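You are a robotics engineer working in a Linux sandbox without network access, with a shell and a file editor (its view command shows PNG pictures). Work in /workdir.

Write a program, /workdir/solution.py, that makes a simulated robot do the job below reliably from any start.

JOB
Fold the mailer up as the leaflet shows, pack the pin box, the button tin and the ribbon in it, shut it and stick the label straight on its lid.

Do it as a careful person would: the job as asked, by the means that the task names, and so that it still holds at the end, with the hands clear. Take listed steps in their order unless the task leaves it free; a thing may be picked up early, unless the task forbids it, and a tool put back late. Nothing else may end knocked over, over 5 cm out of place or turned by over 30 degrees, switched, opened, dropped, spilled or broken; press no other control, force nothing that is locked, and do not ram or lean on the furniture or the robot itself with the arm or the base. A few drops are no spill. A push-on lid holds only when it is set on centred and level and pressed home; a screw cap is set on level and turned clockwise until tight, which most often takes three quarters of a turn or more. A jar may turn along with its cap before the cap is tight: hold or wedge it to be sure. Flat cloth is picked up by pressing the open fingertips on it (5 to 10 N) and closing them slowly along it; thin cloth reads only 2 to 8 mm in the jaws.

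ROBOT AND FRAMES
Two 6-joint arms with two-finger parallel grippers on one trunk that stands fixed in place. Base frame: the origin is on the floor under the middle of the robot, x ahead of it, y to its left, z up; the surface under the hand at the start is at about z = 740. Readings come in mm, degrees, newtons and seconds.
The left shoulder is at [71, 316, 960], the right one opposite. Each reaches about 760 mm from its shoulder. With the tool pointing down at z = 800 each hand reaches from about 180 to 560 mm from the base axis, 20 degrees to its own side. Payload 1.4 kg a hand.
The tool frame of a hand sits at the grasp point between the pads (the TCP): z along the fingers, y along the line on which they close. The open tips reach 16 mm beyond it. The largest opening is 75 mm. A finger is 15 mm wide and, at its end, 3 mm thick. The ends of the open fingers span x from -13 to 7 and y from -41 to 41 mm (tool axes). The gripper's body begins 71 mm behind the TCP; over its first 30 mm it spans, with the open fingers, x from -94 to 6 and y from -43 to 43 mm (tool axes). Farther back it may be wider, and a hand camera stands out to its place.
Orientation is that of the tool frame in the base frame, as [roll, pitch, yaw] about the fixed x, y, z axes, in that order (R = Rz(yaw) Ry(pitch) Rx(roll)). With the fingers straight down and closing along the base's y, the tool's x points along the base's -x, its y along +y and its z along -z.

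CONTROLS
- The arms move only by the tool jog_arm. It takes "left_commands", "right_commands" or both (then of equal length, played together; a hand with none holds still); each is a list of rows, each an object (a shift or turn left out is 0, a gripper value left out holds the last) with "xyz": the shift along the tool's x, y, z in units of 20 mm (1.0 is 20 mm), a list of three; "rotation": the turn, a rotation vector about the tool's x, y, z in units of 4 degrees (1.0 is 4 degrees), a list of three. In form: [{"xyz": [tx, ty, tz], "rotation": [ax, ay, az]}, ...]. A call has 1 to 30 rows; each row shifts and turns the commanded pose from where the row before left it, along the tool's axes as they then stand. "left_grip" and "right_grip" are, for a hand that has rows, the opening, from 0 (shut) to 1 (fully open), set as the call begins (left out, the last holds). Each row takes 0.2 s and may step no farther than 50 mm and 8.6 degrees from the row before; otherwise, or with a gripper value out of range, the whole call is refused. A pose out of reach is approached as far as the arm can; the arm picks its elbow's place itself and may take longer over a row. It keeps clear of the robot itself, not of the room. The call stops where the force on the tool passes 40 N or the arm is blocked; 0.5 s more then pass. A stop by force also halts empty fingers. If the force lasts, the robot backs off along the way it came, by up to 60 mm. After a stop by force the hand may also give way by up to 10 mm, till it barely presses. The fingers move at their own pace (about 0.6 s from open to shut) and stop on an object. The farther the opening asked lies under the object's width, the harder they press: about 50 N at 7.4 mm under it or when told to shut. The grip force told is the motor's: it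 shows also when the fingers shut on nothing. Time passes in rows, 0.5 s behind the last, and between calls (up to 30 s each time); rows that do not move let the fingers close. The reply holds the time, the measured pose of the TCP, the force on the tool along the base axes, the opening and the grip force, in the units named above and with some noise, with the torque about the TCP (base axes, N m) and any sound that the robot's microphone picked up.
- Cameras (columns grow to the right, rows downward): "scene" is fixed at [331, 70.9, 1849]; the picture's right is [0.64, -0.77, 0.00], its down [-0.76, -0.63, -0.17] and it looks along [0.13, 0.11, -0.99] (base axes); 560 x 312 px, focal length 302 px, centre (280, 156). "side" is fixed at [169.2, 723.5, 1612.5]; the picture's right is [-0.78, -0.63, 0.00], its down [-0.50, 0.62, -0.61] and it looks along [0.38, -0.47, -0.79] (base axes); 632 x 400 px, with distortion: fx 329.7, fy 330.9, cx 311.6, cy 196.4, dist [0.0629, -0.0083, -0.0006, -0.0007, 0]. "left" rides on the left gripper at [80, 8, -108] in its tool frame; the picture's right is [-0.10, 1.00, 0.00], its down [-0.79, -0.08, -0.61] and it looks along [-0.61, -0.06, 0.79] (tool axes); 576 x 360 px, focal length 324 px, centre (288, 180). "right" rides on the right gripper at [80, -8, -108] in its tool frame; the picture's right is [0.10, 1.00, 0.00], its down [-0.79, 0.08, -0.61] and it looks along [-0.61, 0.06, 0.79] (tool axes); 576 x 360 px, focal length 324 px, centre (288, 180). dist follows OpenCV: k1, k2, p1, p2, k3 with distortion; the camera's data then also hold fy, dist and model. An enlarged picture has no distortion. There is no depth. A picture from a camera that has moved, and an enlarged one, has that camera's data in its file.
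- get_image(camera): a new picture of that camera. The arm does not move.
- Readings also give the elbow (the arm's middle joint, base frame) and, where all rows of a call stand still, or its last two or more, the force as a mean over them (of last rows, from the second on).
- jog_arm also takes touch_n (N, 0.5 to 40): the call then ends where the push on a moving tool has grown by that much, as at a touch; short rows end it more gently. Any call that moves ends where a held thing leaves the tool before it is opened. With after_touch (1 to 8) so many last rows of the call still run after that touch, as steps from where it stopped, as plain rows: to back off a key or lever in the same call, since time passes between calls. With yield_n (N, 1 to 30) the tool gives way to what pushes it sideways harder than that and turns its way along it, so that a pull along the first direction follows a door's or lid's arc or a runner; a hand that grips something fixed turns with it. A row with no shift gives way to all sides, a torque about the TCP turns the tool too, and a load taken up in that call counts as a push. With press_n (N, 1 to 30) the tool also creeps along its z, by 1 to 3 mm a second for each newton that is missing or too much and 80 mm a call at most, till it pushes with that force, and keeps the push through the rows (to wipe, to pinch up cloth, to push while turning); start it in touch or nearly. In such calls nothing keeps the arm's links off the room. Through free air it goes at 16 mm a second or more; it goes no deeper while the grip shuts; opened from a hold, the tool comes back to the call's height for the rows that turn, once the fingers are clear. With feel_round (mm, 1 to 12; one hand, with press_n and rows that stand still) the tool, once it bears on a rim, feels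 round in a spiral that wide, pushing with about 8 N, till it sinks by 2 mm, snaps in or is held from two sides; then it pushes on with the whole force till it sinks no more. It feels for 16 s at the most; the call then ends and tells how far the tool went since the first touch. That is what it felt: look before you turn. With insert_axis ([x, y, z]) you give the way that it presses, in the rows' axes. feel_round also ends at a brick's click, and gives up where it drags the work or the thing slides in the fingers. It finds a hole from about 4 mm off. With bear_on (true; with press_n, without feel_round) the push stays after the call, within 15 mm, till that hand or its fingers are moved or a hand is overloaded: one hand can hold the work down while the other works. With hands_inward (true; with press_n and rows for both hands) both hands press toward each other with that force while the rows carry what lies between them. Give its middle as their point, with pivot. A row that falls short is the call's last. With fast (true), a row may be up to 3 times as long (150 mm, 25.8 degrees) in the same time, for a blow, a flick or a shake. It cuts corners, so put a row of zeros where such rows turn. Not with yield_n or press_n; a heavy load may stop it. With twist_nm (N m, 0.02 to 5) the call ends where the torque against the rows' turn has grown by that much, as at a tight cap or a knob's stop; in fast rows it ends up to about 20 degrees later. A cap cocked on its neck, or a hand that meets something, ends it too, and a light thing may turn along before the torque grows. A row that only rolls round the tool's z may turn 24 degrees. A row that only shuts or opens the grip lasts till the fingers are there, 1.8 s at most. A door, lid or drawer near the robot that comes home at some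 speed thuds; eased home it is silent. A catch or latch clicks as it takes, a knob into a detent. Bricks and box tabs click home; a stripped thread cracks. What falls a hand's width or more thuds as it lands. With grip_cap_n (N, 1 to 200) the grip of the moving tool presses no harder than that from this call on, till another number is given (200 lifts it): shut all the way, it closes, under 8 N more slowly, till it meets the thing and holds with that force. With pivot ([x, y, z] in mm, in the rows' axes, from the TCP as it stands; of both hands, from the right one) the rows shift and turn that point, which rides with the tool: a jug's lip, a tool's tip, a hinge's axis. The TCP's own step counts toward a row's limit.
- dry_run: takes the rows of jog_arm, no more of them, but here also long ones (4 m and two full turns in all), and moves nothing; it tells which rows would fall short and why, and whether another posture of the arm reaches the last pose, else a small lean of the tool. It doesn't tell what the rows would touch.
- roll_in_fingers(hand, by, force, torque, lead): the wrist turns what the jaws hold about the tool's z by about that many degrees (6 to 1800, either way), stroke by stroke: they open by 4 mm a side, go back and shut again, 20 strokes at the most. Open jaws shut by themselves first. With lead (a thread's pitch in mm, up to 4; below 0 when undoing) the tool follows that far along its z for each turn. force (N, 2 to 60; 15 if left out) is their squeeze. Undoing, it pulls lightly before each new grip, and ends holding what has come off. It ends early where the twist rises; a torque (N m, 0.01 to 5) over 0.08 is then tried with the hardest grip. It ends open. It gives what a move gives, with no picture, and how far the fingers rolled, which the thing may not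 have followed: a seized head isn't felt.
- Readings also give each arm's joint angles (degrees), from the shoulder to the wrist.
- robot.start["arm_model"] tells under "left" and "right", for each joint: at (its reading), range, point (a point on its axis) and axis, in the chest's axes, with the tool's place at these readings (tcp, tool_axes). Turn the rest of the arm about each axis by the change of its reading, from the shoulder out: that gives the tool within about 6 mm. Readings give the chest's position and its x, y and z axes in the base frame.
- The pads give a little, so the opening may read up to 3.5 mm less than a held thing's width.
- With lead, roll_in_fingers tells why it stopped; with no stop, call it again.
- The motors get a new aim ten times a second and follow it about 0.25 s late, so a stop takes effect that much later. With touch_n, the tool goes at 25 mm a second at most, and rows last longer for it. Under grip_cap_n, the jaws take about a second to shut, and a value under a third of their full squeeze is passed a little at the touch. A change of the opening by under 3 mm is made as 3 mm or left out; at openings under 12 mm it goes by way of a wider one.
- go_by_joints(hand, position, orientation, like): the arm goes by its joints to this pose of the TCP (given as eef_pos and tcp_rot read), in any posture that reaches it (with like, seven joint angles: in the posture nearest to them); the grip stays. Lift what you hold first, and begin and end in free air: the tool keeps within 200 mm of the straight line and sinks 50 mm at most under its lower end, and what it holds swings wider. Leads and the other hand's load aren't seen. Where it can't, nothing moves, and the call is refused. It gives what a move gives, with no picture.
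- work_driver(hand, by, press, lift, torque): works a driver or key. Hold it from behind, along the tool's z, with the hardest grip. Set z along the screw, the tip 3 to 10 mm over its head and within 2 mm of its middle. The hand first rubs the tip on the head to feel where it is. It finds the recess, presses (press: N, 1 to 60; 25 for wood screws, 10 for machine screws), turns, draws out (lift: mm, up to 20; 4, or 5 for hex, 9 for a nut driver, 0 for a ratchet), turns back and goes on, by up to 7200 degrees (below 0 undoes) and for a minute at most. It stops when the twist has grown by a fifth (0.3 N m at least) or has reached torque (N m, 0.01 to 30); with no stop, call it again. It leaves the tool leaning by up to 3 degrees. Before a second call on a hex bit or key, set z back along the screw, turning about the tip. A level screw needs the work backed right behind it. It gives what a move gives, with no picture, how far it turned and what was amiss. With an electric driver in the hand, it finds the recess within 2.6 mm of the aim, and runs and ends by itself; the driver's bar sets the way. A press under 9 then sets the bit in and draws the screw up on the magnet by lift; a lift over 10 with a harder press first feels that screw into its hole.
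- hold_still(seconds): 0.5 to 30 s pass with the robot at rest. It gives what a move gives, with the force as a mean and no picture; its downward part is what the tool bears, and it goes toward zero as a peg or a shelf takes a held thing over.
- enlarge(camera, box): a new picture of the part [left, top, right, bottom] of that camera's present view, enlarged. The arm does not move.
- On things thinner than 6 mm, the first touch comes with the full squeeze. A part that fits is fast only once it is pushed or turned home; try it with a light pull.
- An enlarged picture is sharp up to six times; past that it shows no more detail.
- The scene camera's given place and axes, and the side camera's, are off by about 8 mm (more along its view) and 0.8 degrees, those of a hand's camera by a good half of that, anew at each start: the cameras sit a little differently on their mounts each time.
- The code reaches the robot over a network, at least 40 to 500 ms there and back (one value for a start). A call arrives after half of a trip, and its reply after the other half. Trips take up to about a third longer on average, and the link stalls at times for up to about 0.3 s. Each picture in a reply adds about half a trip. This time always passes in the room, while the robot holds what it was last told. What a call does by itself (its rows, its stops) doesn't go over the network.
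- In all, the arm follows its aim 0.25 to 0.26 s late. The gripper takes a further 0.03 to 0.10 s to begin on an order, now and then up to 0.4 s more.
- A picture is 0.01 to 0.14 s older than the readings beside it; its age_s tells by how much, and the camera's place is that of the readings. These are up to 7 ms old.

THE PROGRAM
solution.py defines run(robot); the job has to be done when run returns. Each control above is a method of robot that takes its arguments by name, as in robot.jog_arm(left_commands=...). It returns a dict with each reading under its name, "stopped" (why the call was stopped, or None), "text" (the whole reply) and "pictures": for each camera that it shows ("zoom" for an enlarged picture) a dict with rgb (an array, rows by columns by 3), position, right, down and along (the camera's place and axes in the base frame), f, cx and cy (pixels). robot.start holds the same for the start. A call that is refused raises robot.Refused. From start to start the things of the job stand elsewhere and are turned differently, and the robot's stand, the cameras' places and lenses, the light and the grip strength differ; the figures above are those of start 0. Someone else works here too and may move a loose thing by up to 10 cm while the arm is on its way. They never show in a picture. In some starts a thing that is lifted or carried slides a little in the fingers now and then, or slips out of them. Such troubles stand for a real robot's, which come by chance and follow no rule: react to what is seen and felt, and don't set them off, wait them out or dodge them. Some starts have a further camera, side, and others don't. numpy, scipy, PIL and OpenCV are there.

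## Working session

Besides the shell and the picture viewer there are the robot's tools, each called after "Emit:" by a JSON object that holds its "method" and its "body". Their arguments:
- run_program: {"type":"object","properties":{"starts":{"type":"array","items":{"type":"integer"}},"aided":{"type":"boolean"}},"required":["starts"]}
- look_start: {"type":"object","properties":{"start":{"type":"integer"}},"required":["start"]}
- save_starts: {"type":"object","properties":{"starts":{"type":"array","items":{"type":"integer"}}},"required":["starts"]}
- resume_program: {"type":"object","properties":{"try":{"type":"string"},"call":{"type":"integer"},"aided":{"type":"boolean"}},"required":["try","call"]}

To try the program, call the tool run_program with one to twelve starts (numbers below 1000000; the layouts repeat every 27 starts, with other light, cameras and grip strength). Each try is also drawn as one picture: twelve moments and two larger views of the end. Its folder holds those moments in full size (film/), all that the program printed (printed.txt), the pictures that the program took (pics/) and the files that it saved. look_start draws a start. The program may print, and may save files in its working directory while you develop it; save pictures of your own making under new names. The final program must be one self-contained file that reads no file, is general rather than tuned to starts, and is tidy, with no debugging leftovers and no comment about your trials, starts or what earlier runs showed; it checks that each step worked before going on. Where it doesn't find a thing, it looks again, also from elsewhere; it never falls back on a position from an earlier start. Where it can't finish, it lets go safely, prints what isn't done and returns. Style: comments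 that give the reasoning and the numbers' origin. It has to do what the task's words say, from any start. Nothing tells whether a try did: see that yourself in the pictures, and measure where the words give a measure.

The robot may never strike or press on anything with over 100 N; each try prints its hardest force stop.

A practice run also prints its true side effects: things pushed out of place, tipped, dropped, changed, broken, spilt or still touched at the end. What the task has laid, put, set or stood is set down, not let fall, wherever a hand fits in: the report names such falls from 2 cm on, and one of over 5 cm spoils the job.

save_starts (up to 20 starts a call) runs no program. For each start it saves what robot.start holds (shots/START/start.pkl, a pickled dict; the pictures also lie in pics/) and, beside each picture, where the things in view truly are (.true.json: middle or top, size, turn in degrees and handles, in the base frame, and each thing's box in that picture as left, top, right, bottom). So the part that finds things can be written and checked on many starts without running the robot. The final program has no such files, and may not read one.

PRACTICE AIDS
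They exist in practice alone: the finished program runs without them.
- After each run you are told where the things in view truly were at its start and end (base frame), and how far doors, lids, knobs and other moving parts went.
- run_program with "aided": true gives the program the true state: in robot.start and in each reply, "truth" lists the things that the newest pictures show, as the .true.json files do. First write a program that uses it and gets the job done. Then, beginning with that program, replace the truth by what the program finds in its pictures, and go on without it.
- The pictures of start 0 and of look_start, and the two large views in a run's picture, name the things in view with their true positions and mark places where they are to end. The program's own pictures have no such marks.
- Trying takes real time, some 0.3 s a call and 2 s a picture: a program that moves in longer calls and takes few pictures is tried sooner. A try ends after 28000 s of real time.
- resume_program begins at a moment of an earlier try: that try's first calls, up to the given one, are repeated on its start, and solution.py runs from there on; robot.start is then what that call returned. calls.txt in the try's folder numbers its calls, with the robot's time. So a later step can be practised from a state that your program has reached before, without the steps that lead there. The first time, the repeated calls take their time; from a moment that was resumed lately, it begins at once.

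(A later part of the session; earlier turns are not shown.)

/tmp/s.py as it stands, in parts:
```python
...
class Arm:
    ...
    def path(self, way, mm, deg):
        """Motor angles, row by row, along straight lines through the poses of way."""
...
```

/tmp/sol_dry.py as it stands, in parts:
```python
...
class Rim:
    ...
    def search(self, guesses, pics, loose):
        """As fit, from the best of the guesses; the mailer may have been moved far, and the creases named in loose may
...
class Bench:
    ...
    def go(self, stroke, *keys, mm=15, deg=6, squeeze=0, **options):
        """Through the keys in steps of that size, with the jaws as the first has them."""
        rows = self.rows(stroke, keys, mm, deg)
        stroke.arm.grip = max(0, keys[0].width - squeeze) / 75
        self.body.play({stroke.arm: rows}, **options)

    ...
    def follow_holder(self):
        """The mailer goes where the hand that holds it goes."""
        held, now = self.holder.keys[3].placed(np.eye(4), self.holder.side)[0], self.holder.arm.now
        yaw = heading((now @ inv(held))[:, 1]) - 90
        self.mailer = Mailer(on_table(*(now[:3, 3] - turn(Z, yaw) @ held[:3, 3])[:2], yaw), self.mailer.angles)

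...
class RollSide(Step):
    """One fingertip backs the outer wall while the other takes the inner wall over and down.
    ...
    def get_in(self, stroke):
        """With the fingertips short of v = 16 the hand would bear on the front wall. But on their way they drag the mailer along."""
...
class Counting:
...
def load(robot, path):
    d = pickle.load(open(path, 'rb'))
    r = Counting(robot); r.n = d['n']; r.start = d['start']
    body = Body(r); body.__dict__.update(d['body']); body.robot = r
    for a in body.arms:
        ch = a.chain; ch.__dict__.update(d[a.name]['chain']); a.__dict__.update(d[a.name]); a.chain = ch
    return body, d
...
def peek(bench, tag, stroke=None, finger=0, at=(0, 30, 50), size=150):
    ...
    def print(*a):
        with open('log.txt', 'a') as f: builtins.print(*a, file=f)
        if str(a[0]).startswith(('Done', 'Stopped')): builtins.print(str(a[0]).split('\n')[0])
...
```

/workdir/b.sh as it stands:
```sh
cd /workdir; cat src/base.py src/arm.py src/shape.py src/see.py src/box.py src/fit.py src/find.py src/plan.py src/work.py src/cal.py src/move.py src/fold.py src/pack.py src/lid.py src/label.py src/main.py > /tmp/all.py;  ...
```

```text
truly, at the start (base frame, mm): mailer middle [420.0, 94.0, 741.0], turned -68.0 degrees; pin box middle [541.0, 493.0, 756.0], turned -27.0 degrees; mailer inside top [423.0, 95.0, 743.0], turned -68.0 degrees; button tin middle [499.0, 427.0, 756.0], turned -45.0 degrees; ribbon middle [583.0, 558.0, 756.0], turned -13.0 degrees; label middle [607.0, -64.0, 815.0], turned -55.0 degrees; mailer front wall middle [346.0, 65.0, 741.0], turned to 0.0 degrees (shut 90.0, open 0.0); mailer right front ear middle [388.0, -38.0, 741.0], turned to -0.0 degrees (shut 90.0, open 0.0); mailer left front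 ear middle [306.0, 169.0, 741.0], turned to -0.0 degrees (shut 90.0, open 0.0); mailer right outer wall middle [465.0, -21.0, 741.0], turned to -0.0 degrees (shut 90.0, open 0.0); mailer right wall top middle [478.0, -53.0, 741.0], turned to -0.0 degrees (shut 90.0, open 0.0); mailer left outer wall middle [374.0, 209.0, 741.0], turned to -0.0 degrees (shut 90.0, open 0.0); mailer right inner wall middle [490.0, -83.0, 741.0], turned to -0.0 degrees (shut 90.0, open 0.0); mailer back wall middle [494.0, 123.0, 741.0], turned to -0.0 degrees (shut 90.0, open 0.0); mailer left wall top middle [361.0, 241.0, 741.0], turned to -0.0 degrees (shut 90.0, open 0.0); mailer right back ear middle [533.0, 19.0, 741.0], turned to 0.0 degrees (shut 90.0, open 0.0)
truly, at the end (base frame, mm): mailer middle [407.0, 48.0, 741.0], turned -93.0 degrees; pin box middle [396.0, -2.0, 751.0], turned -7.0 degrees; mailer inside top [411.0, 48.0, 743.0], turned -93.0 degrees; button tin middle [425.0, 45.0, 751.0], turned 26.0 degrees; ribbon middle [399.0, 92.0, 751.0], turned 4.0 degrees; label middle [406.0, 47.0, 802.0], turned -93.0 degrees; mailer right wall top middle [401.0, -42.0, 803.0], turned to 89.7 degrees (shut 90.0, open 0.0); mailer right outer wall middle [401.0, -46.0, 772.0], turned to 89.5 degrees (shut 90.0, open 0.0); mailer right front ear middle [373.0, -40.0, 771.0], turned to 89.4 degrees (shut 90.0, open 0.0); mailer right lid wing middle [404.0, -33.0, 778.0], turned to 93.2 degrees (shut 90.0, open 0.0); mailer right inner wall middle [402.0, -38.0, 773.0], turned to 89.6 degrees (shut 90.0, open 0.0); mailer right back ear middle [428.0, -44.0, 770.0], turned to 89.4 degrees (shut 90.0, open 0.0); mailer left wall top middle [412.0, 138.0, 803.0], turned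 to 89.8 degrees (shut 90.0, open 0.0); mailer left front ear middle [384.0, 139.0, 771.0], turned to 89.4 degrees (shut 90.0, open 0.0); mailer lid middle [407.0, 48.0, 800.0], turned to 91.5 degrees (shut 90.0, open 0.0); mailer left outer wall middle [412.0, 141.0, 772.0], turned to 89.5 degrees (shut 90.0, open 0.0)
truly, parts that move: mailer front wall turns from 90 (shut) to 0 (open) degrees: 0 at the start, 0 to 132.5 on the way, 89.2 at the end; mailer right front ear turns from 90 (shut) to 0 (open) degrees: -0 at the start, -29.9 to 146.2 on the way, 89.4 at the end; mailer left front ear turns from 90 (shut) to 0 (open) degrees: -0 at the start, -0 to 149.9 on the way, 89.4 at the end; mailer right outer wall turns from 90 (shut) to 0 (open) degrees: -0 at the start, -0.1 to 90.5 on the way, 89.5 at the end; mailer right wall top turns from 90 (shut) to 0 (open) degrees: -0 at the start, -0 to 90.9 on the way, 89.7 at the end; mailer left outer wall turns from 90 (shut) to 0 (open) degrees: -0 at the start, -0 to 90.5 on the way, 89.5 at the end; mailer right inner wall turns from 90 (shut) to 0 (open) degrees: -0 at the start, -0.1 to 136.2 on the way, 89.6 at the end; mailer back wall turns from 90 (shut) to 0 (open) degrees: -0 at the start, -0 to 150.4 on the way, 91.3 at the end
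Done: the mailer is folded, packed, shut and labelled.

start 553: the program ran to its end; ended at 1793 s after 1076 calls; force stops 0; side effects: none; picture: runs/098_start553/film.png
truly, at the start (base frame, mm): mailer middle [365.0, -22.0, 741.0], turned -98.0 degrees; pin box middle [522.0, 275.0, 756.0], turned -178.0 degrees; mailer inside top [369.0, -22.0, 743.0], turned -98.0 degrees; button tin middle [528.0, 353.0, 756.0], turned 164.0 degrees; ribbon middle [517.0, 197.0, 756.0], turned -164.0 degrees; label middle [535.0, -346.0, 815.0], turned -75.0 degrees; mailer right front ear middle [272.0, -120.0, 741.0], turned to -0.0 degrees (shut 90.0, open 0.0); mailer right outer wall middle [347.0, -144.0, 741.0], turned to -0.0 degrees (shut 90.0, open 0.0); mailer right wall top middle [342.0, -178.0, 741.0], turned to -0.0 degrees (shut 90.0, open 0.0); mailer right inner wall middle [337.0, -210.0, 741.0], turned to -0.0 degrees (shut 90.0, open 0.0); mailer front wall middle [286.0, -10.0, 741.0], turned to 0.0 degrees (shut 90.0, open 0.0); mailer right back ear middle [426.0, -143.0, 741.0], turned to 0.0 degrees (shut 90.0, open 0.0); mailer back wall middle [444.0, -33.0, 741.0], turned to -0.0 degrees (shut 90.0, open 0.0); mailer right lid wing middle [505.0, -147.0, 741.0], turned to 0.0 degrees (shut 90.0, open 0.0); mailer left front ear middle [304.0, 100.0, 741.0], turned to -0.0 degrees (shut 90.0, open 0.0); mailer lid middle [521.0, -44.0, 741.0], turned to -0.0 degrees (shut 90.0, open 0.0)
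truly, at the end (base frame, mm): mailer middle [400.0, -54.0, 741.0], turned -105.0 degrees; pin box middle [378.0, -101.0, 751.0], turned 160.0 degrees; mailer inside top [404.0, -55.0, 743.0], turned -105.0 degrees; button tin middle [419.0, -56.0, 751.0], turned -142.0 degrees; ribbon middle [402.0, -5.0, 751.0], turned -71.0 degrees; label middle [402.0, -54.0, 802.0], turned -106.0 degrees; mailer right wall top middle [376.0, -140.0, 803.0], turned to 84.8 degrees (shut 90.0, open 0.0); mailer right outer wall middle [375.0, -144.0, 772.0], turned to 89.6 degrees (shut 90.0, open 0.0); mailer right back ear middle [402.0, -148.0, 770.0], turned to 89.4 degrees (shut 90.0, open 0.0); mailer right inner wall middle [377.0, -137.0, 773.0], turned to 94.5 degrees (shut 90.0, open 0.0); mailer right lid wing middle [380.0, -132.0, 778.0], turned to 93.2 degrees (shut 90.0, open 0.0); mailer right front ear middle [349.0, -133.0, 771.0], turned to 89.4 degrees (shut 90.0, open 0.0); parts board middle [523.0, 275.0, 744.0], turned 176.0 degrees; label feeder middle [577.0, -335.0, 777.0], turned -75.0 degrees; mailer left wall top middle [424.0, 33.0, 803.0], turned to 89.1 degrees (shut 90.0, open 0.0); mailer lid middle [400.0, -54.0, 800.0], turned to 91.5 degrees (shut 90.0, open 0.0)
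truly, parts that move: mailer right front ear turns from 90 (shut) to 0 (open) degrees: -0 at the start, -0 to 146.5 on the way, 89.4 at the end; mailer right outer wall turns from 90 (shut) to 0 (open) degrees: -0 at the start, -0.1 to 90.4 on the way, 89.6 at the end; mailer right wall top turns from 90 (shut) to 0 (open) degrees: -0 at the start, -0.4 to 85 on the way, 84.8 at the end; mailer right inner wall turns from 90 (shut) to 0 (open) degrees: -0 at the start, -0.1 to 129.1 on the way, 94.5 at the end; mailer front wall turns from 90 (shut) to 0 (open) degrees: 0 at the start, -0.1 to 129.1 on the way, 89.2 at the end; mailer right back ear turns from 90 (shut) to 0 (open) degrees: 0 at the start, -18 to 152.8 on the way, 89.4 at the end; mailer back wall turns from 90 (shut) to 0 (open) degrees: -0 at the start, -0 to 148.8 on the way, 91.3 at the end; mailer right lid wing turns from 90 (shut) to 0 (open) degrees: 0 at the start, 0 to 158 on the way, 93.2 at the end
Done: the mailer is folded, packed, shut and labelled.

start 554: the program ran to its end; ended at 2019 s after 1118 calls; force stops 0; side effects: none; picture: runs/098_start554/film.png
truly, at the start (base frame, mm): mailer middle [390.0, 88.0, 741.0], turned -99.0 degrees; pin box middle [473.0, 448.0, 756.0], turned -130.0 degrees; mailer inside top [394.0, 88.0, 743.0], turned -99.0 degrees; button tin middle [419.0, 504.0, 756.0], turned -148.0 degrees; ribbon middle [527.0, 391.0, 756.0], turned -116.0 degrees; label middle [628.0, -244.0, 815.0], turned -65.0 degrees; mailer right front ear middle [296.0, -10.0, 741.0], turned to -0.0 degrees (shut 90.0, open 0.0); parts board middle [473.0, 448.0, 744.0], turned -136.0 degrees; mailer front wall middle [312.0, 100.0, 741.0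], turned to 0.0 degrees (shut 90.0, open 0.0); mailer left inner wall middle [419.0, 277.0, 741.0], turned to -0.0 degrees (shut 90.0, open 0.0); mailer right outer wall middle [372.0, -34.0, 741.0], turned to -0.0 degrees (shut 90.0, open 0.0); mailer right wall top middle [367.0, -68.0, 741.0], turned to -0.0 degrees (shut 90.0, open 0.0); mailer left wall top middle [414.0, 245.0, 741.0], turned to -0.0 degrees (shut 90.0, open 0.0); mailer right inner wall middle [362.0, -100.0, 741.0], turned to -0.0 degrees (shut 90.0, open 0.0); mailer left front ear middle [330.0, 210.0, 741.0], turned to -0.0 degrees (shut 90.0, open 0.0); mailer left outer wall middle [409.0, 211.0, 741.0], turned to -0.0 degrees (shut 90.0, open 0.0)
truly, at the end (base frame, mm): mailer middle [431.0, 24.0, 741.0], turned -82.0 degrees; pin box middle [430.0, -25.0, 751.0], turned -177.0 degrees; mailer inside top [434.0, 25.0, 743.0], turned -82.0 degrees; button tin middle [449.0, 30.0, 751.0], turned -84.0 degrees; ribbon middle [413.0, 69.0, 751.0], turned -33.0 degrees; label middle [432.0, 23.0, 802.0], turned -83.0 degrees; parts board middle [473.0, 448.0, 744.0], turned -136.0 degrees; mailer right wall top middle [442.0, -65.0, 803.0], turned to 90.2 degrees (shut 90.0, open 0.0); mailer right front ear middle [415.0, -69.0, 771.0], turned to 89.4 degrees (shut 90.0, open 0.0); mailer right outer wall middle [443.0, -68.0, 772.0], turned to 89.5 degrees (shut 90.0, open 0.0); mailer right inner wall middle [442.0, -61.0, 773.0], turned to 89.1 degrees (shut 90.0, open 0.0); mailer right lid wing middle [443.0, -56.0, 778.0], turned to 93.0 degrees (shut 90.0, open 0.0); mailer left wall top middle [419.0, 114.0, 803.0], turned to 79.8 degrees (shut 90.0, open 0.0); mailer right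 back ear middle [469.0, -62.0, 770.0], turned to 89.4 degrees (shut 90.0, open 0.0); mailer left outer wall middle [418.0, 117.0, 772.0], turned to 89.6 degrees (shut 90.0, open 0.0); mailer left front ear middle [391.0, 110.0, 771.0], turned to 89.4 degrees (shut 90.0, open 0.0)
truly, parts that move: mailer right front ear turns from 90 (shut) to 0 (open) degrees: -0 at the start, -9 to 145.3 on the way, 89.4 at the end; mailer front wall turns from 90 (shut) to 0 (open) degrees: 0 at the start, 0 to 126.6 on the way, 89.2 at the end; mailer left inner wall turns from 90 (shut) to 0 (open) degrees: -0 at the start, -0 to 138.1 on the way, 99.5 at the end; mailer right outer wall turns from 90 (shut) to 0 (open) degrees: -0 at the start, -0.2 to 90.5 on the way, 89.5 at the end; mailer right wall top turns from 90 (shut) to 0 (open) degrees: -0 at the start, -0.8 to 91.4 on the way, 90.2 at the end; mailer left wall top turns from 90 (shut) to 0 (open) degrees: -0 at the start, -0.2 to 80 on the way, 79.8 at the end; mailer right inner wall turns from 90 (shut) to 0 (open) degrees: -0 at the start, -0 to 135.6 on the way, 89.1 at the end; mailer left front ear turns from 90 (shut) to 0 (open) degrees: -0 at the start, -0 to 145.3 on the way, 89.4 at the end
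Done: the mailer is folded, packed, shut and labelled.
```

```bash
cd /workdir && cp -r src old/src_098; cat /tmp/dry_all.txt; cat ov; for d in runs/098_start*; do echo "#### $d"; grep -E "TROUBLE|#[1-9]|stop|reach" $d/log.txt | grep -v "^  \*" | cut -c1-200; done
```

```text
12: 110s calls 528 sim 1194s moves 9 tries 25 troubles 0 staged 0 
24: 291s calls 572 sim 1281s moves 13 tries 31 troubles 6 staged 0 
18: 209s calls 529 sim 1227s moves 8 tries 25 troubles 0 staged 0 
20: 170s calls 607 sim 1336s moves 12 tries 27 troubles 0 staged 1 
#!/usr/bin/env python3
import sys,glob,re
AB=[('lift the ','^'),('fold up the back wall','B'),('fold up the front wall','F'),('fold in the ',''),('right ','r'),('left ','l'),('back ear','be'),('front ear','fe'),('raise the ','up.'),('side',''),('roll the ','roll.'),('inner wall over',''),('inner wall','I'),('pack the ',''),('button ',''),(' box',''),('fold the ',''),('lid wing','w'),('tuck ',''),(' the lid',''),('lay the label on','lay'),('stick the label down straight','press')]
for f in sorted(glob.glob(f'/workdir/runs/{sys.argv[1]}*/log.txt')):
    out=[]; last=''
    for l in open(f):
        if l.startswith('=='):
            w=l[3:l.index('#')].strip()
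            for a,b in AB: w=w.replace(a,b)
            m=re.search(r' B=(\d+)',last)
            out.append(w+(f'[B{m[1]}]' if m and w.startswith('roll.r') else ''))
        elif '* move' in l: out.append('>')
        elif 'staged' in l: out.append('s')
        elif 'TROUBLE' in l: out.append('!('+l.split('TROUBLE')[1].strip()[:36]+')')
        elif re.search(r'the force|out of reach|blocked|thud',l): out.append('!!'+l.strip()[:60])
        elif l.startswith(('Done','Stopped')): out.append(l.strip()[:70 if l[0]=='S' else 4])
        elif l.startswith('  <') and '|' in l: last=l
        elif l.startswith('calibrated'): out.append('c'+l.split()[-1])
    print(f.split('/')[-2][9:],' '.join(out).replace(' >','>'))
#### runs/098_start309
== fold up the back wall #1 call 123 real 240 cpu 26
== fold up the back wall #2 call 144 real 312 cpu 35
== fold up the front wall #1 call 358 real 792 cpu 87
   (369) stopped in row 8 (right hand): the held thing left the tool; the commanded pose is now the measured one
   (370) stopped (right hand): the held thing left the tool; the commanded pose is now the measured one
== fold up the front wall #2 call 379 real 854 cpu 97
== fold up the front wall #3 call 399 real 916 cpu 107
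   (676) stopped in row 2 (right hand): the held thing left the tool; the commanded pose is now the measured one
   (684) stopped in row 6 (right hand): the held thing left the tool; the commanded pose is now the measured one
   (690) stopped in row 5 (right hand): the held thing left the tool; the commanded pose is now the measured one
   (726) stopped in row 2 (left hand): the held thing left the tool; the commanded pose is now the measured one
   (738) stopped in row 5 (left hand): the held thing left the tool; the commanded pose is now the measured one
== pack the ribbon #1 call 909 real 2166 cpu 164
#### runs/098_start348
== fold up the back wall #1 call 112 real 225 cpu 21
== fold up the back wall #2 call 133 real 279 cpu 30
== fold up the back wall #3 call 154 real 338 cpu 39
== fold up the back wall #4 call 175 real 426 cpu 57
== fold up the back wall #5 call 228 real 588 cpu 85
== fold up the back wall #6 call 249 real 660 cpu 95
== fold up the back wall #7 call 269 real 733 cpu 107
== fold up the front wall #1 call 452 real 1170 cpu 160
  TROUBLE the hands have no room for it @make_room>strokes_of return strokes_of(NO_PLAN)
  TROUBLE the hands have no room for it @make_room>strokes_of return strokes_of(NO_PLAN)
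  TROUBLE the hands have no room for it @make_room>strokes_of return strokes_of(NO_PLAN)
  TROUBLE the hands have no room for it @make_room>strokes_of return strokes_of(NO_PLAN)
  TROUBLE the hands have no room for it @make_room>strokes_of return strokes_of(NO_PLAN)
  TROUBLE the hands have no room for it @make_room>strokes_of return strokes_of(NO_PLAN)
  TROUBLE the hands have no room for it @make_room>strokes_of return strokes_of(NO_PLAN)
   (953) stopped in row 5 (right hand): the held thing left the tool; the commanded pose is now the measured one
   (959) stopped in row 4 (right hand): the held thing left the tool; the commanded pose is now the measured one
   (971) stopped in row 6 (right hand): the held thing left the tool; the commanded pose is now the measured one
   (977) stopped in row 5 (right hand): the held thing left the tool; the commanded pose is now the measured one
   (1011) stopped in row 2 (left hand): the held thing left the tool; the commanded pose is now the measured one
   (1017) stopped in row 1 (left hand): the held thing left the tool; the commanded pose is now the measured one
   (1026) stopped in row 6 (left hand): the held thing left the tool; the commanded pose is now the measured one
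  TROUBLE the right jaws missed the card @make_room>move_toward>__enter__>gripped>pinch self.pinch(stroke, shut)
== pack the pin box #1 call 1221 real 3321 cpu 502
  TROUBLE the right jaws missed the card @make_room>move_toward>__enter__>gripped>pinch self.pinch(stroke, shut)
== pack the pin box #2 call 1248 real 3372 cpu 512
#### runs/098_start423
== fold up the back wall #1 call 140 real 323 cpu 40
== fold up the back wall #2 call 161 real 398 cpu 52
== fold up the back wall #3 call 222 real 575 cpu 80
   (406) stopped in row 8 (left hand): the held thing left the tool; the commanded pose is now the measured one
== fold up the front wall #1 call 416 real 1071 cpu 145
   (793) stopped in row 4 (right hand): the held thing left the tool; the commanded pose is now the measured one
   (805) stopped in row 6 (right hand): the held thing left the tool; the commanded pose is now the measured one
   (811) stopped in row 4 (right hand): the held thing left the tool; the commanded pose is now the measured one
   (843) stopped in row 2 (left hand): the held thing left the tool; the commanded pose is now the measured one
   (847) stopped in row 3 (left hand): the held thing left the tool; the commanded pose is now the measured one
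   (856) stopped in row 2 (right hand): the force on the tool passed its limit at 40 N (the readings are from after the stop); the commanded pose is now the measured one
   (863) stopped in row 5 (left hand): the held thing left the tool; the commanded pose is now the measured one
#### runs/098_start542
   (94) stopped in row 8 (right hand): the held thing left the tool; the commanded pose is now the measured one
   (95) stopped (right hand): the held thing left the tool; the commanded pose is now the measured one
== fold up the back wall #1 call 107 real 226 cpu 23
== fold up the back wall #2 call 127 real 291 cpu 31
== fold up the front wall #1 call 282 real 652 cpu 62
== fold up the front wall #2 call 303 real 708 cpu 72
   (650) stopped in row 2 (right hand): the held thing left the tool; the commanded pose is now the measured one
   (662) stopped in row 5 (right hand): the held thing left the tool; the commanded pose is now the measured one
   (668) stopped in row 4 (right hand): the held thing left the tool; the commanded pose is now the measured one
   (703) stopped in row 2 (left hand): the held thing left the tool; the commanded pose is now the measured one
   (714) stopped in row 4 (left hand): the held thing left the tool; the commanded pose is now the measured one
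#### runs/098_start544
== fold up the back wall #1 call 112 real 222 cpu 21
== fold up the back wall #2 call 133 real 284 cpu 30
== fold up the back wall #3 call 154 real 351 cpu 39
   (306) stopped in row 8 (left hand): the held thing left the tool; the commanded pose is now the measured one
== fold up the front wall #1 call 338 real 758 cpu 68
   (754) stopped in row 2 (right hand): the held thing left the tool; the commanded pose is now the measured one
   (763) stopped in row 6 (right hand): the held thing left the tool; the commanded pose is now the measured one
   (769) stopped in row 5 (right hand): the held thing left the tool; the commanded pose is now the measured one
   (815) stopped in row 4 (left hand): the held thing left the tool; the commanded pose is now the measured one
   (821) stopped in row 3 (left hand): the held thing left the tool; the commanded pose is now the measured one
#### runs/098_start546
== fold up the back wall #1 call 140 real 305 cpu 41
== fold up the back wall #2 call 195 real 453 cpu 66
== fold up the back wall #3 call 216 real 525 cpu 76
== fold up the back wall #4 call 237 real 586 cpu 86
== fold up the front wall #1 call 400 real 1016 cpu 152
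== fold up the front wall #2 call 421 real 1076 cpu 162
   (794) stopped in row 6 (right hand): the held thing left the tool; the commanded pose is now the measured one
   (800) stopped in row 5 (right hand): the held thing left the tool; the commanded pose is now the measured one
   (806) stopped in row 4 (right hand): the held thing left the tool; the commanded pose is now the measured one
   (840) stopped in row 2 (left hand): the held thing left the tool; the commanded pose is now the measured one
   (844) stopped in row 3 (left hand): the held thing left the tool; the commanded pose is now the measured one
   (854) stopped in row 3 (left hand): the held thing left the tool; the commanded pose is now the measured one
#### runs/098_start548
== fold up the back wall #1 call 104 real 242 cpu 22
== fold up the back wall #2 call 125 real 307 cpu 30
== fold up the back wall #3 call 146 real 392 cpu 41
== fold up the front wall #1 call 339 real 1101 cpu 196
== fold up the front wall #2 call 360 real 1165 cpu 206
   (760) stopped in row 3 (right hand): the held thing left the tool; the commanded pose is now the measured one
   (770) stopped in row 4 (right hand): the held thing left the tool; the commanded pose is now the measured one
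   (804) stopped in row 2 (left hand): the held thing left the tool; the commanded pose is now the measured one
   (808) stopped in row 3 (left hand): the held thing left the tool; the commanded pose is now the measured one
   (819) stopped in row 6 (left hand): the held thing left the tool; the commanded pose is now the measured one
   (825) stopped in row 4 (left hand): the held thing left the tool; the commanded pose is now the measured one
#### runs/098_start549
== fold up the back wall #1 call 118 real 232 cpu 22
== fold up the back wall #2 call 135 real 297 cpu 30
   (304) stopped in row 8 (left hand): the held thing left the tool; the commanded pose is now the measured one
== fold up the front wall #1 call 314 real 718 cpu 64
== fold up the front wall #2 call 333 real 781 cpu 73
   (712) stopped in row 3 (right hand): the held thing left the tool; the commanded pose is now the measured one
   (723) stopped in row 7 (right hand): the held thing left the tool; the commanded pose is now the measured one
   (729) stopped in row 4 (right hand): the held thing left the tool; the commanded pose is now the measured one
   (738) stopped in row 6 (right hand): the held thing left the tool; the commanded pose is now the measured one
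   (744) stopped in row 6 (right hand): the held thing left the tool; the commanded pose is now the measured one
   (750) stopped in row 5 (right hand): the held thing left the tool; the commanded pose is now the measured one
   (782) stopped in row 2 (left hand): the held thing left the tool; the commanded pose is now the measured one
   (786) stopped in row 3 (left hand): the held thing left the tool; the commanded pose is now the measured one
   (797) stopped in row 6 (left hand): the held thing left the tool; the commanded pose is now the measured one
  TROUBLE the ribbon was moved @do>last_look seen = bench.last_look(self.name, arm, T)
#### runs/098_start550
== fold up the back wall #1 call 104 real 244 cpu 23
== fold up the back wall #2 call 125 real 310 cpu 32
== fold up the back wall #3 call 146 real 398 cpu 42
== fold up the back wall #4 call 167 real 458 cpu 52
== fold up the front wall #1 call 319 real 868 cpu 85
   (639) stopped in row 2 (right hand): the held thing left the tool; the commanded pose is now the measured one
   (649) stopped in row 4 (right hand): the held thing left the tool; the commanded pose is now the measured one
   (683) stopped in row 2 (left hand): the held thing left the tool; the commanded pose is now the measured one
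   (687) stopped in row 4 (left hand): the held thing left the tool; the commanded pose is now the measured one
   (695) stopped in row 6 (left hand): the held thing left the tool; the commanded pose is now the measured one
== pack the pin box #1 call 760 real 2203 cpu 142
== pack the pin box #2 call 804 real 2281 cpu 145
== pack the ribbon #1 call 933 real 2532 cpu 160
#### runs/098_start551
   (14) left hand out of reach, approached as far as the arm can: row 18 (row 18: the arm would meet the other arm; short by 4.0 mm and 1.0 degrees)
   (18) left hand out of reach, approached as far as the arm can: row 23 (row 23: the arm would meet the other arm; short by 6.0 mm and 2.0 degrees)
== fold up the back wall #1 call 116 real 258 cpu 25
== fold up the back wall #2 call 173 real 433 cpu 49
== fold up the front wall #1 call 283 real 743 cpu 79
== fold up the front wall #2 call 304 real 806 cpu 89
   (593) stopped in row 3 (right hand): the held thing left the tool; the commanded pose is now the measured one
   (601) stopped in row 6 (right hand): the held thing left the tool; the commanded pose is now the measured one
   (607) stopped in row 3 (right hand): the held thing left the tool; the commanded pose is now the measured one
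   (641) stopped in row 2 (left hand): the held thing left the tool; the commanded pose is now the measured one
   (652) stopped in row 6 (left hand): the held thing left the tool; the commanded pose is now the measured one
#### runs/098_start553
   (94) stopped in row 8 (right hand): the held thing left the tool; the commanded pose is now the measured one
== fold up the back wall #1 call 107 real 208 cpu 24
== fold up the back wall #2 call 128 real 284 cpu 33
== fold up the back wall #3 call 150 real 349 cpu 43
== fold up the front wall #1 call 268 real 668 cpu 73
   (607) stopped in row 3 (right hand): the held thing left the tool; the commanded pose is now the measured one
   (618) stopped in row 6 (right hand): the held thing left the tool; the commanded pose is now the measured one
   (655) stopped in row 3 (left hand): the held thing left the tool; the commanded pose is now the measured one
   (669) stopped in row 4 (left hand): the held thing left the tool; the commanded pose is now the measured one
   (681) stopped in row 6 (left hand): the held thing left the tool; the commanded pose is now the measured one
#### runs/098_start554
== fold up the back wall #1 call 104 real 217 cpu 25
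== fold up the back wall #2 call 125 real 289 cpu 35
== fold up the front wall #1 call 344 real 858 cpu 109
   (654) stopped in row 3 (right hand): the held thing left the tool; the commanded pose is now the measured one
   (692) stopped in row 2 (left hand): the held thing left the tool; the commanded pose is now the measured one
   (703) stopped in row 6 (left hand): the held thing left the tool; the commanded pose is now the measured one
```

View /workdir/runs/098_start550/film.png

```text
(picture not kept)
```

```bash
cd /workdir && sed -n '/^class RollSide/,$p' src/fold.py; cat lf
```

```text
class RollSide(Step):
    """One fingertip backs the outer wall while the other takes the inner wall over and down.

    That leaves the tab above its slot, as the narrow wall top bends less than the inner wall. So the palm presses on
    the wall top, and the hand twists till the inner fingertip has the tab home; shut jaws would hold it back."""
    SPRUNG = dict(zip(SIDE_PANELS, (52, 36, 66)))       # what stays if the tab does not catch

    def __init__(self, bench, arm):
        super().__init__(bench, f'roll the {arm.name} inner wall over')
        self.arm, self.needs, self.clicked = arm, [RaiseSide(bench, arm)], False

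    def done(self):
        outer, top, inner = (self.bench.angle(name, self.arm.side) for name in SIDE_PANELS)
        return outer > 80 and top + inner > 160

    def look(self):
        """Without a click, the side may have stayed anywhere on its way."""
        states = [LATCHED, self.SPRUNG] + [dict(zip(SIDE_PANELS, degs)) for degs in ((52, 4, 76), (85, 20, 95), (50, 0, 22)) if not self.clicked]
        self.bench.survey([on_side(name, self.arm.side) for name in SIDE_PANELS if not self.clicked],
                          [{on_side(name, self.arm.side): deg for name, deg in angles.items()} for angles in states])

    @staticmethod
    def pressing(twist, force, lift=0, width=15):
        T = about(vec(89.5, 0, 65), Y, -twist) @ pose(vec(89.5, 25, 12 + lift), lean(-90, 44, -90))
        return Key(T[:3, 3], T[:3, :3], width, push=-force * Z, angles=LATCHED).moved(0, behind=PALM)

    def plan(self, bench):
        def make(pitch, v):
            keys = [straddle(*step, pitch, v) for step in (
                (80, 10, 40, 48, 40, 0), (83, 30, 60, 48, 40, 2), (85, 45, 75, 46, 40, 2), (86, 55, 90, 33, 40, 3), (88, 65, 100, 22, 42, 3))]
            pressed = [self.pressing(0, 16), self.pressing(16, 16), self.pressing(0, 0, 10, 40), self.pressing(0, 0, 70, 40)]
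            return [keys[0].moved(by * X, angles={}) for by in (110, 60)] + keys + pressed

        strokes = variants([self.arm], make, list(LATCHED)[:5], pitch=around(44, 6, 4, 0), v=around(23, 8, 4, 0))
        return bench.supposing(angles={'front wall': 90}).plan_pair(strokes, functools.partial(by_front_wall, bench, force=12))

    def get_in(self, stroke):
        """With the fingertips short of v = 16 the hand would bear on the front wall. But on their way they drag the mailer along."""
        for ahead in (0, 4, 8, 12, 16, 20):
            self.bench.go(stroke, *[self.pressing(0, 0, lift).moved(ahead * Y) for lift in (14, 6, 6)])
            self.bench.follow_holder()
            peek(self.bench, f'in {ahead}', stroke) #dev
            if self.bench.fingertip(stroke)[1] > 20:
                return
        raise Trouble('the hand could not get astride the side wall')

    def latch(self, stroke):
        """True once the tab is heard to click."""
        bench, pressing = self.bench, self.pressing
        for force in (15, 18, 20):
            self.get_in(stroke)
            bench.go(stroke, pressing(-3, 4), *[pressing(-3, 10)] * 3, *[pressing(0, force)] * 5, mm=3)
            bench.follow_holder(); peek(bench, 'pressed', stroke) #dev
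            for twist in (6, 12, 16, 16, 8, 18):
                if 'click' not in bench.body.heard:
                    bench.go(stroke, *[pressing(twist, force)] * 4, deg=2)
            peek(bench, f'{force}', stroke) #dev
            bench.go(stroke, pressing(4, 0), pressing(0, 0, 4))
            if 'click' in bench.body.heard:
                return True
        return False

    def do(self, stroke, holder):
        bench, (*rolling, _, _, opened, away) = self.bench, stroke.keys
        with bench.gripped(holder):
            bench.approach(stroke)
            bench.body.heard = ''
            for key in rolling[2:]:
                bench.go(stroke, key, mm=8)
            self.clicked = self.latch(stroke)
            bench.go(stroke, opened, opened, away)
            bench.expect(LATCHED if self.clicked else self.SPRUNG, stroke.side)
            if self.clicked:        # the front wall now stays upright
                holder.revise(rest=90)
#!/bin/sh
# lf NNN_startS from to : compact log between patterns
W=250 /workdir/lg $1 "$2" | sed -n "1,/${3:-NEVER}/p" | grep -vE "^ <[0-9]+> [0-9.]+ at [^|]*$|^k[0-9][0-9] |^Not done" | sed -E "s/ err [-0-9. ]*\|/ |/; s/ heard:.*//; s/\.[0-9]([] ,])/\1/g; s/ (${X:-none})=[-0-9()]*//g" | cut -c1-${W:-160}
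```

```bash
cd /workdir && cat > rolls.py <<'EOF'
import sys,glob,re
for f in sorted(glob.glob(f'/workdir/runs/{sys.argv[1]}*/log.txt')):
    on=None; out=[]; heard=''
    for l in open(f):
        if l.startswith('=='):
            if out: print(f.split('/')[-2][9:], on, ' | '.join(out)); out=[]
            on = ('R' if 'right' in l else 'L') if 'roll the' in l else None
        elif on and l.startswith('  ['):
            tag=l.split(']')[1].split()[0]
            g=lambda k:(re.search(rf' {k}=(-?\d+)',l) or [0,'-'])[1]
            if tag not in('held',): out.append(f"{tag[:5]} {g(on+'T')}/{g(on+'I')}")
        elif on and 'heard' in l: out.append('CLICK')
        elif on and l.startswith('  <') and '|' in l:
            g=lambda k:(lambda m: m and (m[3] or m[1]))(re.search(rf' {k}=(-?\d+)(\((-?\d+)\))?',l))
            out.append(f"<{g(on+'T')}/{g(on+'I')} B{g('B')}>")
EOF
python3 rolls.py 098 | cut -c1-230
```

```text
309 R in 48/124 | press 71/105 | CLICK | 15 80/101 | <80/100 B88>
309 L in 49/124 | press 72/103 | CLICK | 15 80/99 | <80/100 B89>
348 R <None/20 B78> | in 61/112 | in 61/112 | press 71/104 | 15 72/108 | in 68/107 | press 70/104 | CLICK | 18 82/99 | <80/100 B88>
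348 L in 45/126 | press 71/104 | CLICK | 15 80/100 | <80/100 B90>
423 R in 51/122 | press 70/106 | 15 72/108 | in 63/110 | press 70/104 | CLICK | 18 82/98 | <80/100 B89>
423 L in 48/124 | in 49/124 | press 71/104 | CLICK | 15 81/99 | <80/97 B89>
542 R in 49/124 | press 69/105 | CLICK | 15 85/96 | <80/97 B88>
542 L in 49/124 | press 70/106 | CLICK | 15 82/99 | <76/104 B89>
544 R <None/24 B82> | in 50/123 | press 71/104 | CLICK | 15 82/97 | <82/97 B88>
544 L in 48/124 | in 48/124 | in 49/124 | press 71/103 | CLICK | 15 80/101 | <80/100 B89>
546 R in 67/107 | press 70/104 | CLICK | 15 83/97 | <80/100 B88>
546 L in 47/125 | press 72/103 | CLICK | 15 83/98 | <80/97 B89>
548 R in 51/123 | press 70/107 | CLICK | 15 80/100 | <80/100 B88>
548 L in 49/124 | press 71/105 | CLICK | 15 80/100 | <80/100 B89>
549 R in 52/122 | press 67/110 | 15 72/108 | in 60/113 | press 72/102 | CLICK | 18 83/98 | <80/100 B89>
549 L in 50/123 | press 71/106 | CLICK | 15 81/99 | <80/100 B89>
550 R in 47/124 | press 71/104 | CLICK | 15 80/100 | <80/100 B88>
550 L in 49/124 | press 72/103 | CLICK | 15 81/100 | <76/103 B89>
551 R in 48/124 | press 71/104 | CLICK | 15 83/97 | <80/100 B88>
551 L in 48/125 | press 71/104 | CLICK | 15 80/100 | <80/100 B89>
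553 R in 52/122 | press 70/106 | CLICK | 15 85/95 | <85/94 B88>
553 L in 49/124 | press 70/106 | 15 74/106 | in 69/110 | press 71/103 | CLICK | 18 86/95 | <89/91 B89>
554 R in 50/123 | press 70/106 | CLICK | 15 82/99 | <80/100 B88>
554 L in 50/124 | press 71/106 | CLICK | 15 80/99 | <80/100 B89>
```

```bash
cd /workdir && cat > tops.py <<'EOF'
import sys,glob,re,pickle,os
for f in sorted(glob.glob(f'/workdir/runs/{sys.argv[1]}*/log.txt')):
    on=False; out=[]; last=None
    for l in open(f):
        if l.startswith('== pack'): on=True
        if not on: continue
        cur=None
        if l.startswith('=='): out.append('#'+l[3:].split('#')[0].split()[-1][:4])
        elif l.startswith('  ['):
            tag=l.split(']')[1].split()[0]
            g=lambda k:(re.search(rf' {k}=(-?\d+)',l) or [0,'-'])[1]
            cur=f"{g('RT')}/{g('LT')}"
            if tag=='holds':
                out.append('HOLD'+re.search(r'tip (\[.*?\])',l)[1].replace('  ',' ').replace('[ ','[')+cur); last=cur
        elif l.startswith('  <') and '|' in l:
            n=int(l[3:l.index('>')]); a=pickle.load(open(os.path.dirname(f)+f'/v{n:04d}.pkl','rb'))['true'][1]
            cur=f"{a['right wall top']:.0f}/{a['left wall top']:.0f}"
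        if cur and cur!=last and '-' not in cur: out.append(cur); last=cur
    s=' '.join(out)
    print(f.split('/')[-2][9:], re.sub(r'(#\w+ )+(#\w+)',r'\2',s))
EOF
python3 tops.py 098 | cut -c1-330
```

```text
309 #box 79/80 #ribb HOLD[88.5 -20.4 66. ]79/- 79/80 #flap HOLD[87. -20.6 66.8]-/90 79/90 #lid HOLD[87.3 -20.2 66.9]-/91 79/91 79/90 #lid HOLD[-63.3 -7.3 68.1]-/90 HOLD[64.8 -8.8 66.8]79/90 #stra
348 #box 79/80 #box HOLD[90.5 -19.1 66.5]-/80 79/80 #ribb HOLD[87.8 -21.2 67.1]-/80 79/80 #wing 80/80 79/80 #flap HOLD[89.2 -19.2 68.6]82/- 86/80 #lid HOLD[90.5 -19.1 68.7]86/- 86/80 #stra
423 #box 80/82 #flap HOLD[89. -17.1 69.3]-/91 80/92 #lid HOLD[88.9 -15.  68.7]-/95 80/94 #stra
542 #box 82/76 #wing 82/75 #flap HOLD[87.5 -19.9 67. ]-/88 82/90 #lid HOLD[89.5 -19.2 66.8]-/91 82/91 #stra
544 #box 82/79 #wing 80/79 82/79 #flap HOLD[87.7 -19.7 66.9]90/- 90/79 #lid HOLD[88.5 -17.7 67. ]91/- 91/79 #stra
546 #box 79/82 #flap HOLD[88.8 -20.  66.3]-/84 79/86 #lid HOLD[88.2 -20.3 66.1]-/87 79/88 79/89 79/88 #stra
548 #box 80/79 #flap HOLD[88.3 -18.2 66.9]93/- 93/79 #lid HOLD[87.5 -18.3 67.2]94/- 93/79 #stra
549 #box 81/81 #box HOLD[88.5 -19.9 67.1]81/- 81/81 #wing 80/81 81/81 #flap HOLD[88.3 -21.2 67.9]81/- 81/81 #lid HOLD[88.8 -20.6 67.4]89/- 89/81 #stra
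550 #box 80/76 #box HOLD[89.3 -19.1 67.1]80/- 80/76 #ribb HOLD[86.9 -16.6 68.6]-/76 80/76 #flap HOLD[88.3 -18.4 67.8]89/- 90/76 #lid HOLD[87.6 -19.3 67.3]90/- 90/76 #stra
551 #box 82/80 #flap HOLD[89.5 -19.7 64.9]-/87 82/90 #lid HOLD[88.1 -20.4 67.2]88/- 91/90 90/90 #stra
553 #box 85/89 #ribb 85/88 #flap HOLD[87.4 -17.1 68.1]-/90 85/89 #lid HOLD[87.9 -19.  68. ]-/89 85/90 85/89 #stra
554 #box 81/80 #flap HOLD[88.2 -19.3 68.7]84/- 84/80 #lid HOLD[87.6 -19.  68.2]90/- 90/80 #stra
```

```bash
cd /workdir && grep -n "PALM\|^LATCHED" src/*.py | head; cat > exp.py <<'EOF'
STOP = 13
RESUME='094_start309/k11.pkl'
def latch(self, stroke):
    bench, pressing = self.bench, self.pressing
    for force in (15, 18, 20):
        self.get_in(stroke)
        bench.go(stroke, pressing(-3, 4), *[pressing(-3, 10)] * 3, *[pressing(0, force)] * 5, mm=3)
        bench.follow_holder(); peek(bench, 'pressed', stroke) #dev
        for twist in (6, 12, 16, 16, 8, 18):
            if 'click' not in bench.body.heard:
                bench.go(stroke, *[pressing(twist, force)] * 4, deg=2)
        peek(bench, f'{force}', stroke) #dev
        if 'click' in bench.body.heard:
            seq = ((8, 15, 26), (8, 18, 26), (2, 18, 26), (8, 21, 26), (8, 24, 26)) if stroke.side > 0 else ((2, 15, 15), (2, 18, 15), (8, 18, 15), (0, 18, 15), (8, 21, 15), (0, 21, 15), (4, 24, 15))
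            for twist, f, w in seq:
                bench.go(stroke, *[pressing(twist, f, 0, w)] * 6, deg=2)
                peek(bench, f'x{twist},{f},{w}', stroke)
        bench.go(stroke, pressing(4, 0), pressing(0, 0, 4))
        if 'click' in bench.body.heard:
            return True
    return False
RollSide.latch = latch
EOF
sh b.sh; cat rl
```

```text
src/fold.py:310:LATCHED = dict(zip(SIDE_PANELS + ['right front ear', 'right back ear', 'front wall', 'back wall'], (90, 80, 100, 90, 90, 90, 90)))
src/fold.py:337:        return Key(T[:3, 3], T[:3, :3], width, push=-force * Z, angles=LATCHED).moved(0, behind=PALM)
src/shape.py:9:PALM = 79                                   # the fingers' carriers bridge the jaws this far behind the tips
#!/bin/sh
grep -v "head pan" runs/$1*/log.txt | grep -v " scene 0\.\|held thing\|SAVED" | sed 's/  */ /g; s/[lr][fb]e=[0-9]* //g; s/; the commanded.*//; s/[LR]O=90 //g' | cut -c1-170
```

Emit:
{"method": "resume_program", "body": {"try": "094_start309", "call": 628, "aided": true}}

```text
start 309: the program ran to its end; ended at 1361 s after 147 calls; force stops 3, the hardest at 40 N; side effects: none; picture: runs/099_start309/film.png
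truly, at the start (base frame, mm): mailer middle [306.0, -122.0, 741.0], turned -88.0 degrees; pin box middle [607.0, 114.0, 756.0], turned -78.0 degrees; mailer inside top [310.0, -122.0, 743.0], turned -88.0 degrees; button tin middle [529.0, 106.0, 756.0], turned -96.0 degrees; ribbon middle [684.0, 121.0, 756.0], turned -64.0 degrees; label middle [393.0, -500.0, 815.0], turned -84.0 degrees; mailer right outer wall middle [312.0, -246.0, 741.0], turned to -0.0 degrees (shut 90.0, open 0.0); mailer right back ear middle [389.0, -229.0, 741.0], turned to 0.0 degrees (shut 90.0, open 0.0); mailer right wall top middle [313.0, -279.0, 741.0], turned to -0.0 degrees (shut 90.0, open 0.0); mailer back wall middle [386.0, -118.0, 741.0], turned to -0.0 degrees (shut 90.0, open 0.0); mailer right front ear middle [233.0, -236.0, 741.0], turned to -0.0 degrees (shut 90.0, open 0.0); mailer right inner wall middle [314.0, -312.0, 741.0], turned to -0.0 degrees (shut 90.0, open 0.0); mailer right lid wing middle [468.0, -219.0, 741.0], turned to 0.0 degrees (shut 90.0, open 0.0); mailer front wall middle [227.0, -125.0, 741.0], turned to 0.0 degrees (shut 90.0, open 0.0); mailer lid middle [464.0, -115.0, 741.0], turned to -0.0 degrees (shut 90.0, open 0.0); mailer left back ear middle [379.0, -7.0, 741.0], turned to 0.0 degrees (shut 90.0, open 0.0)
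truly, at the end (base frame, mm): mailer middle [407.0, -55.0, 741.0], turned -88.0 degrees; pin box middle [607.0, 114.0, 756.0], turned -78.0 degrees; mailer inside top [411.0, -54.0, 743.0], turned -88.0 degrees; button tin middle [529.0, 106.0, 756.0], turned -96.0 degrees; ribbon middle [684.0, 121.0, 756.0], turned -64.0 degrees; label middle [393.0, -500.0, 815.0], turned -84.0 degrees; label feeder middle [436.0, -496.0, 777.0], turned -84.0 degrees; mailer right lid wing middle [460.0, -157.0, 850.0], turned to 0.0 degrees (shut 90.0, open 0.0); mailer right wall top middle [409.0, -145.0, 802.0], turned to 93.6 degrees (shut 90.0, open 0.0); mailer right front ear middle [381.0, -145.0, 771.0], turned to 89.4 degrees (shut 90.0, open 0.0); mailer right outer wall middle [410.0, -148.0, 772.0], turned to 89.6 degrees (shut 90.0, open 0.0); mailer right inner wall middle [409.0, -141.0, 772.0], turned to 85.7 degrees (shut 90.0, open 0.0); mailer right back ear middle [437.0, -144.0, 771.0], turned to 89.4 degrees (shut 90.0, open 0.0); mailer left lid wing middle [454.0, 51.0, 850.0], turned to -0.2 degrees (shut 90.0, open 0.0); mailer tuck flap middle [457.0, -53.0, 924.0], turned to -0.1 degrees (shut 90.0, open 0.0); mailer left wall top middle [404.0, 36.0, 802.0], turned to 94.0 degrees (shut 90.0, open 0.0)
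truly, parts that move: mailer right outer wall turns from 90 (shut) to 0 (open) degrees: -0 at the start, -0 to 90.5 on the way, 89.6 at the end; mailer right back ear turns from 90 (shut) to 0 (open) degrees: 0 at the start, 0 to 90.8 on the way, 89.4 at the end; mailer right wall top turns from 90 (shut) to 0 (open) degrees: -0 at the start, -0 to 95.1 on the way, 93.6 at the end; mailer back wall turns from 90 (shut) to 0 (open) degrees: -0 at the start, -0 to 89.5 on the way, 89.5 at the end; mailer right front ear turns from 90 (shut) to 0 (open) degrees: -0 at the start, -0 to 91.5 on the way, 89.4 at the end; mailer right inner wall turns from 90 (shut) to 0 (open) degrees: -0 at the start, -0 to 135.4 on the way, 85.7 at the end; mailer right lid wing turns from 90 (shut) to 0 (open) degrees: 0 at the start, 0 to 0 on the way, 0 at the end; mailer front wall turns from 90 (shut) to 0 (open) degrees: 0 at the start, 0 to 90 on the way, 89.4 at the end
Done: the mailer is folded, packed, shut and labelled.
```

```bash
cd /workdir && ./rl 099 | sed 's/ @.*//; s/F=[0-9]* B=[0-9]* //' | cut -c1-150
```

```text
== roll the right inner wall over #0 call 629 real 1 cpu 0
 * 8.0 right 1 {pitch: 44, v: 23} card:-1 touched:3
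 * 8.0 left -1 {u: 55, tilt: 42} card:4
 <633> 0.73 at [387. -51.] -88 err 0.4 0.4 -0.2 
 [642] held [ 55. -49. 40.5] tip [ 56.7 -50.3 40.7] w 2.5 f [ 0.2 -0.2 -12.1]: LO=45 LI=23 | M -1.9 -0.5 0.1
 [654] in 0 tip [86.4 23.7 20.5] w 15.2 f [ 0.5 1.3 -2.5]: F=89 LO=45 RT=47 RI=124 | M -0.7 1.4 0.3
 [656] pressed tip [84.2 25.1 12.8] w 15.0 f [ 0.6 0.9 -15.2]: F=89 LO=45 RT=72 RI=103 | M -0.6 1.1 0.2
 (665) heard: click
 [666] 15 tip [88.8 26.2 12.5] w 17.7 f [ 4.2 -3.7 -5.8]: F=90 LO=45 RT=82 RI=98 | M -1.0 1.9 0.5
 [668] x8,15,26 tip [83.4 27.5 12.7] w 25.5 f [ 2.8 -1.4 -12.6]: F=90 LO=45 RT=82 RI=97 | M -0.9 1.9 0.5
 [670] x8,18,26 tip [83.6 26.1 11.9] w 25.5 f [ 2.9 -1.1 -15.8]: F=90 LO=45 RT=82 RI=97 | M -0.9 1.9 0.5
 [672] x2,18,26 tip [80.5 24.9 11.9] w 25.5 f [ 1.9 0.3 -18.2]: F=90 LO=45 RT=82 RI=97 | M -0.9 1.9 0.5
 [674] x8,21,26 tip [84.1 24.3 8.6] w 25.5 f [ 2.6 -0.7 -18.4]: F=90 LO=45 RT=95 RI=85 | M -0.9 1.9 0.5
 [676] x8,24,26 tip [83.5 24.4 8.5] w 25.5 f [ 2.7 -0.7 -21.6]: F=90 LO=45 RT=95 RI=85 | M -0.9 1.9 0.5
 (677) stopped in row 3 (left hand): the force on the tool passed its limit at 40 N (the readings are from after the stop)
 <690> 0.60 at [389. -49.] -87 err 0.3 1.0 0.0 | LO=44 RT=80(94) RI=100(86) LI=23
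== roll the left inner wall over #0 call 691 real 193 cpu 3
 * 10.8 left -1 {pitch: 38, v: 15} reach:7 card:-0 touched:4
 * 10.8 right 1 {u: 55, tilt: 42} card:1 arm:6
 <695> 0.45 at [389. -49.] -87 err 0.4 0.8 0.3 
 [703] held [ 55. -49. 40.5] tip [ 56.1 -49.5 40.3] w 2.5 f [ -0.3 -0.1 -12.5]: RT=94 RI=86 | M 0.1 -0.6 -0.1
 [715] in 0 tip [88.7 17.9 20.5] w 14.4 f [-0.7 3. -4.1]: F=90 RT=94 LT=47 RI=86 LI=126 | M -0.7 0.4 -0.6
 [717] in 4 tip [89.3 19.4 19. ] w 14.1 f [-0.4 3.6 -2.8]: F=90 RT=94 LT=49 RI=86 LI=124 | M -0.7 0.4 -0.6
 [719] in 8 tip [89.3 22.8 16.1] w 13.9 f [ 0.5 2.7 -0.7]: F=90 RT=94 LT=50 RI=86 LI=124 | M -0.5 0.4 -0.7
 [721] pressed tip [85.4 23.6 14.5] w 13.5 f [ 0.3 1.2 -16.3]: F=90 RT=94 LT=70 RI=86 LI=106 | M -0.8 0.4 -0.6
 (723) stopped in row 3 (left hand): the force on the tool passed its limit at 40 N (the readings are from after the stop)
 [731] 15 tip [85.5 26.2 14.2] w 17.3 f [ 3.5 -0.8 -9.7]: F=90 RT=94 LT=74 RI=86 LI=106 | M 4.4 3.2 -0.5
 [737] in 0 tip [89. 21. 21.4] w 14.8 f [0.8 0.4 0.1]: F=90 RT=94 LT=62 RI=86 LI=112 | M -0.2 -0.4 -0.2
 [739] pressed tip [84.4 19.6 13.6] w 15.2 f [ 0.2 2.8 -20.2]: F=90 RT=94 LT=70 RI=86 LI=104 | M -0.3 -0.1 -0.2
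 (742) heard: click
 [743] 18 tip [90.4 19.6 12.8] w 17.5 f [ 2.5 1. -14.4]: F=90 RT=94 LT=80 RI=86 LI=100 | M -0.4 -0.1 -0.2
 [748] x2,15,15 tip [85. 22.6 13.6] w 14.4 f [ 0.9 0.9 -15.4]: F=90 RT=94 LT=86 RI=86 LI=94 | M -0.4 0.0 -0.2
 [750] x2,18,15 tip [85.4 21.8 13.1] w 14.4 f [ 1.1 0.8 -18.1]: F=90 RT=94 LT=86 RI=86 LI=93 | M -0.2 -0.1 -0.3
 [752] x8,18,15 tip [88.9 21.4 11.8] w 14.6 f [ 1.4 0.9 -17.6]: F=90 RT=94 LT=95 RI=86 LI=86 | M -0.2 -0.3 -0.3
 (753) stopped in row 2 (right hand): the force on the tool passed its limit at 40 N (the readings are from after the stop)
 [757] x0,18,15 tip [85.4 21.1 12.3] w 14.2 f [ 0.4 1.4 -19.7]: F=90 RT=94 LT=94 RI=86 LI=85 | M -0.2 -0.4 -0.4
 [759] x8,21,15 tip [88.7 21. 11. ] w 15.0 f [ 1.4 1.1 -20.8]: F=89 RT=94 LT=95 RI=86 LI=85 | M -0.2 -0.4 -0.4
 [761] x0,21,15 tip [85.6 20.2 10.7] w 14.2 f [ 0.6 1.3 -21.9]: F=89 RT=94 LT=95 RI=86 LI=85 | M -0.2 -0.5 -0.5
 [763] x4,24,15 tip [87.6 19.4 10. ] w 14.4 f [ 1.3 1.1 -24.5]: F=89 RT=94 LT=95 RI=86 LI=85 | M -0.2 -0.5 -0.5
 <774> 0.61 at [395. -56.] -89 err 0.6 0.9 -0.1 | RT=80(94) LT=80(94) RI=100(86) LI=100(85)
Done: the mailer is folded, packed, shut and labelled.
```

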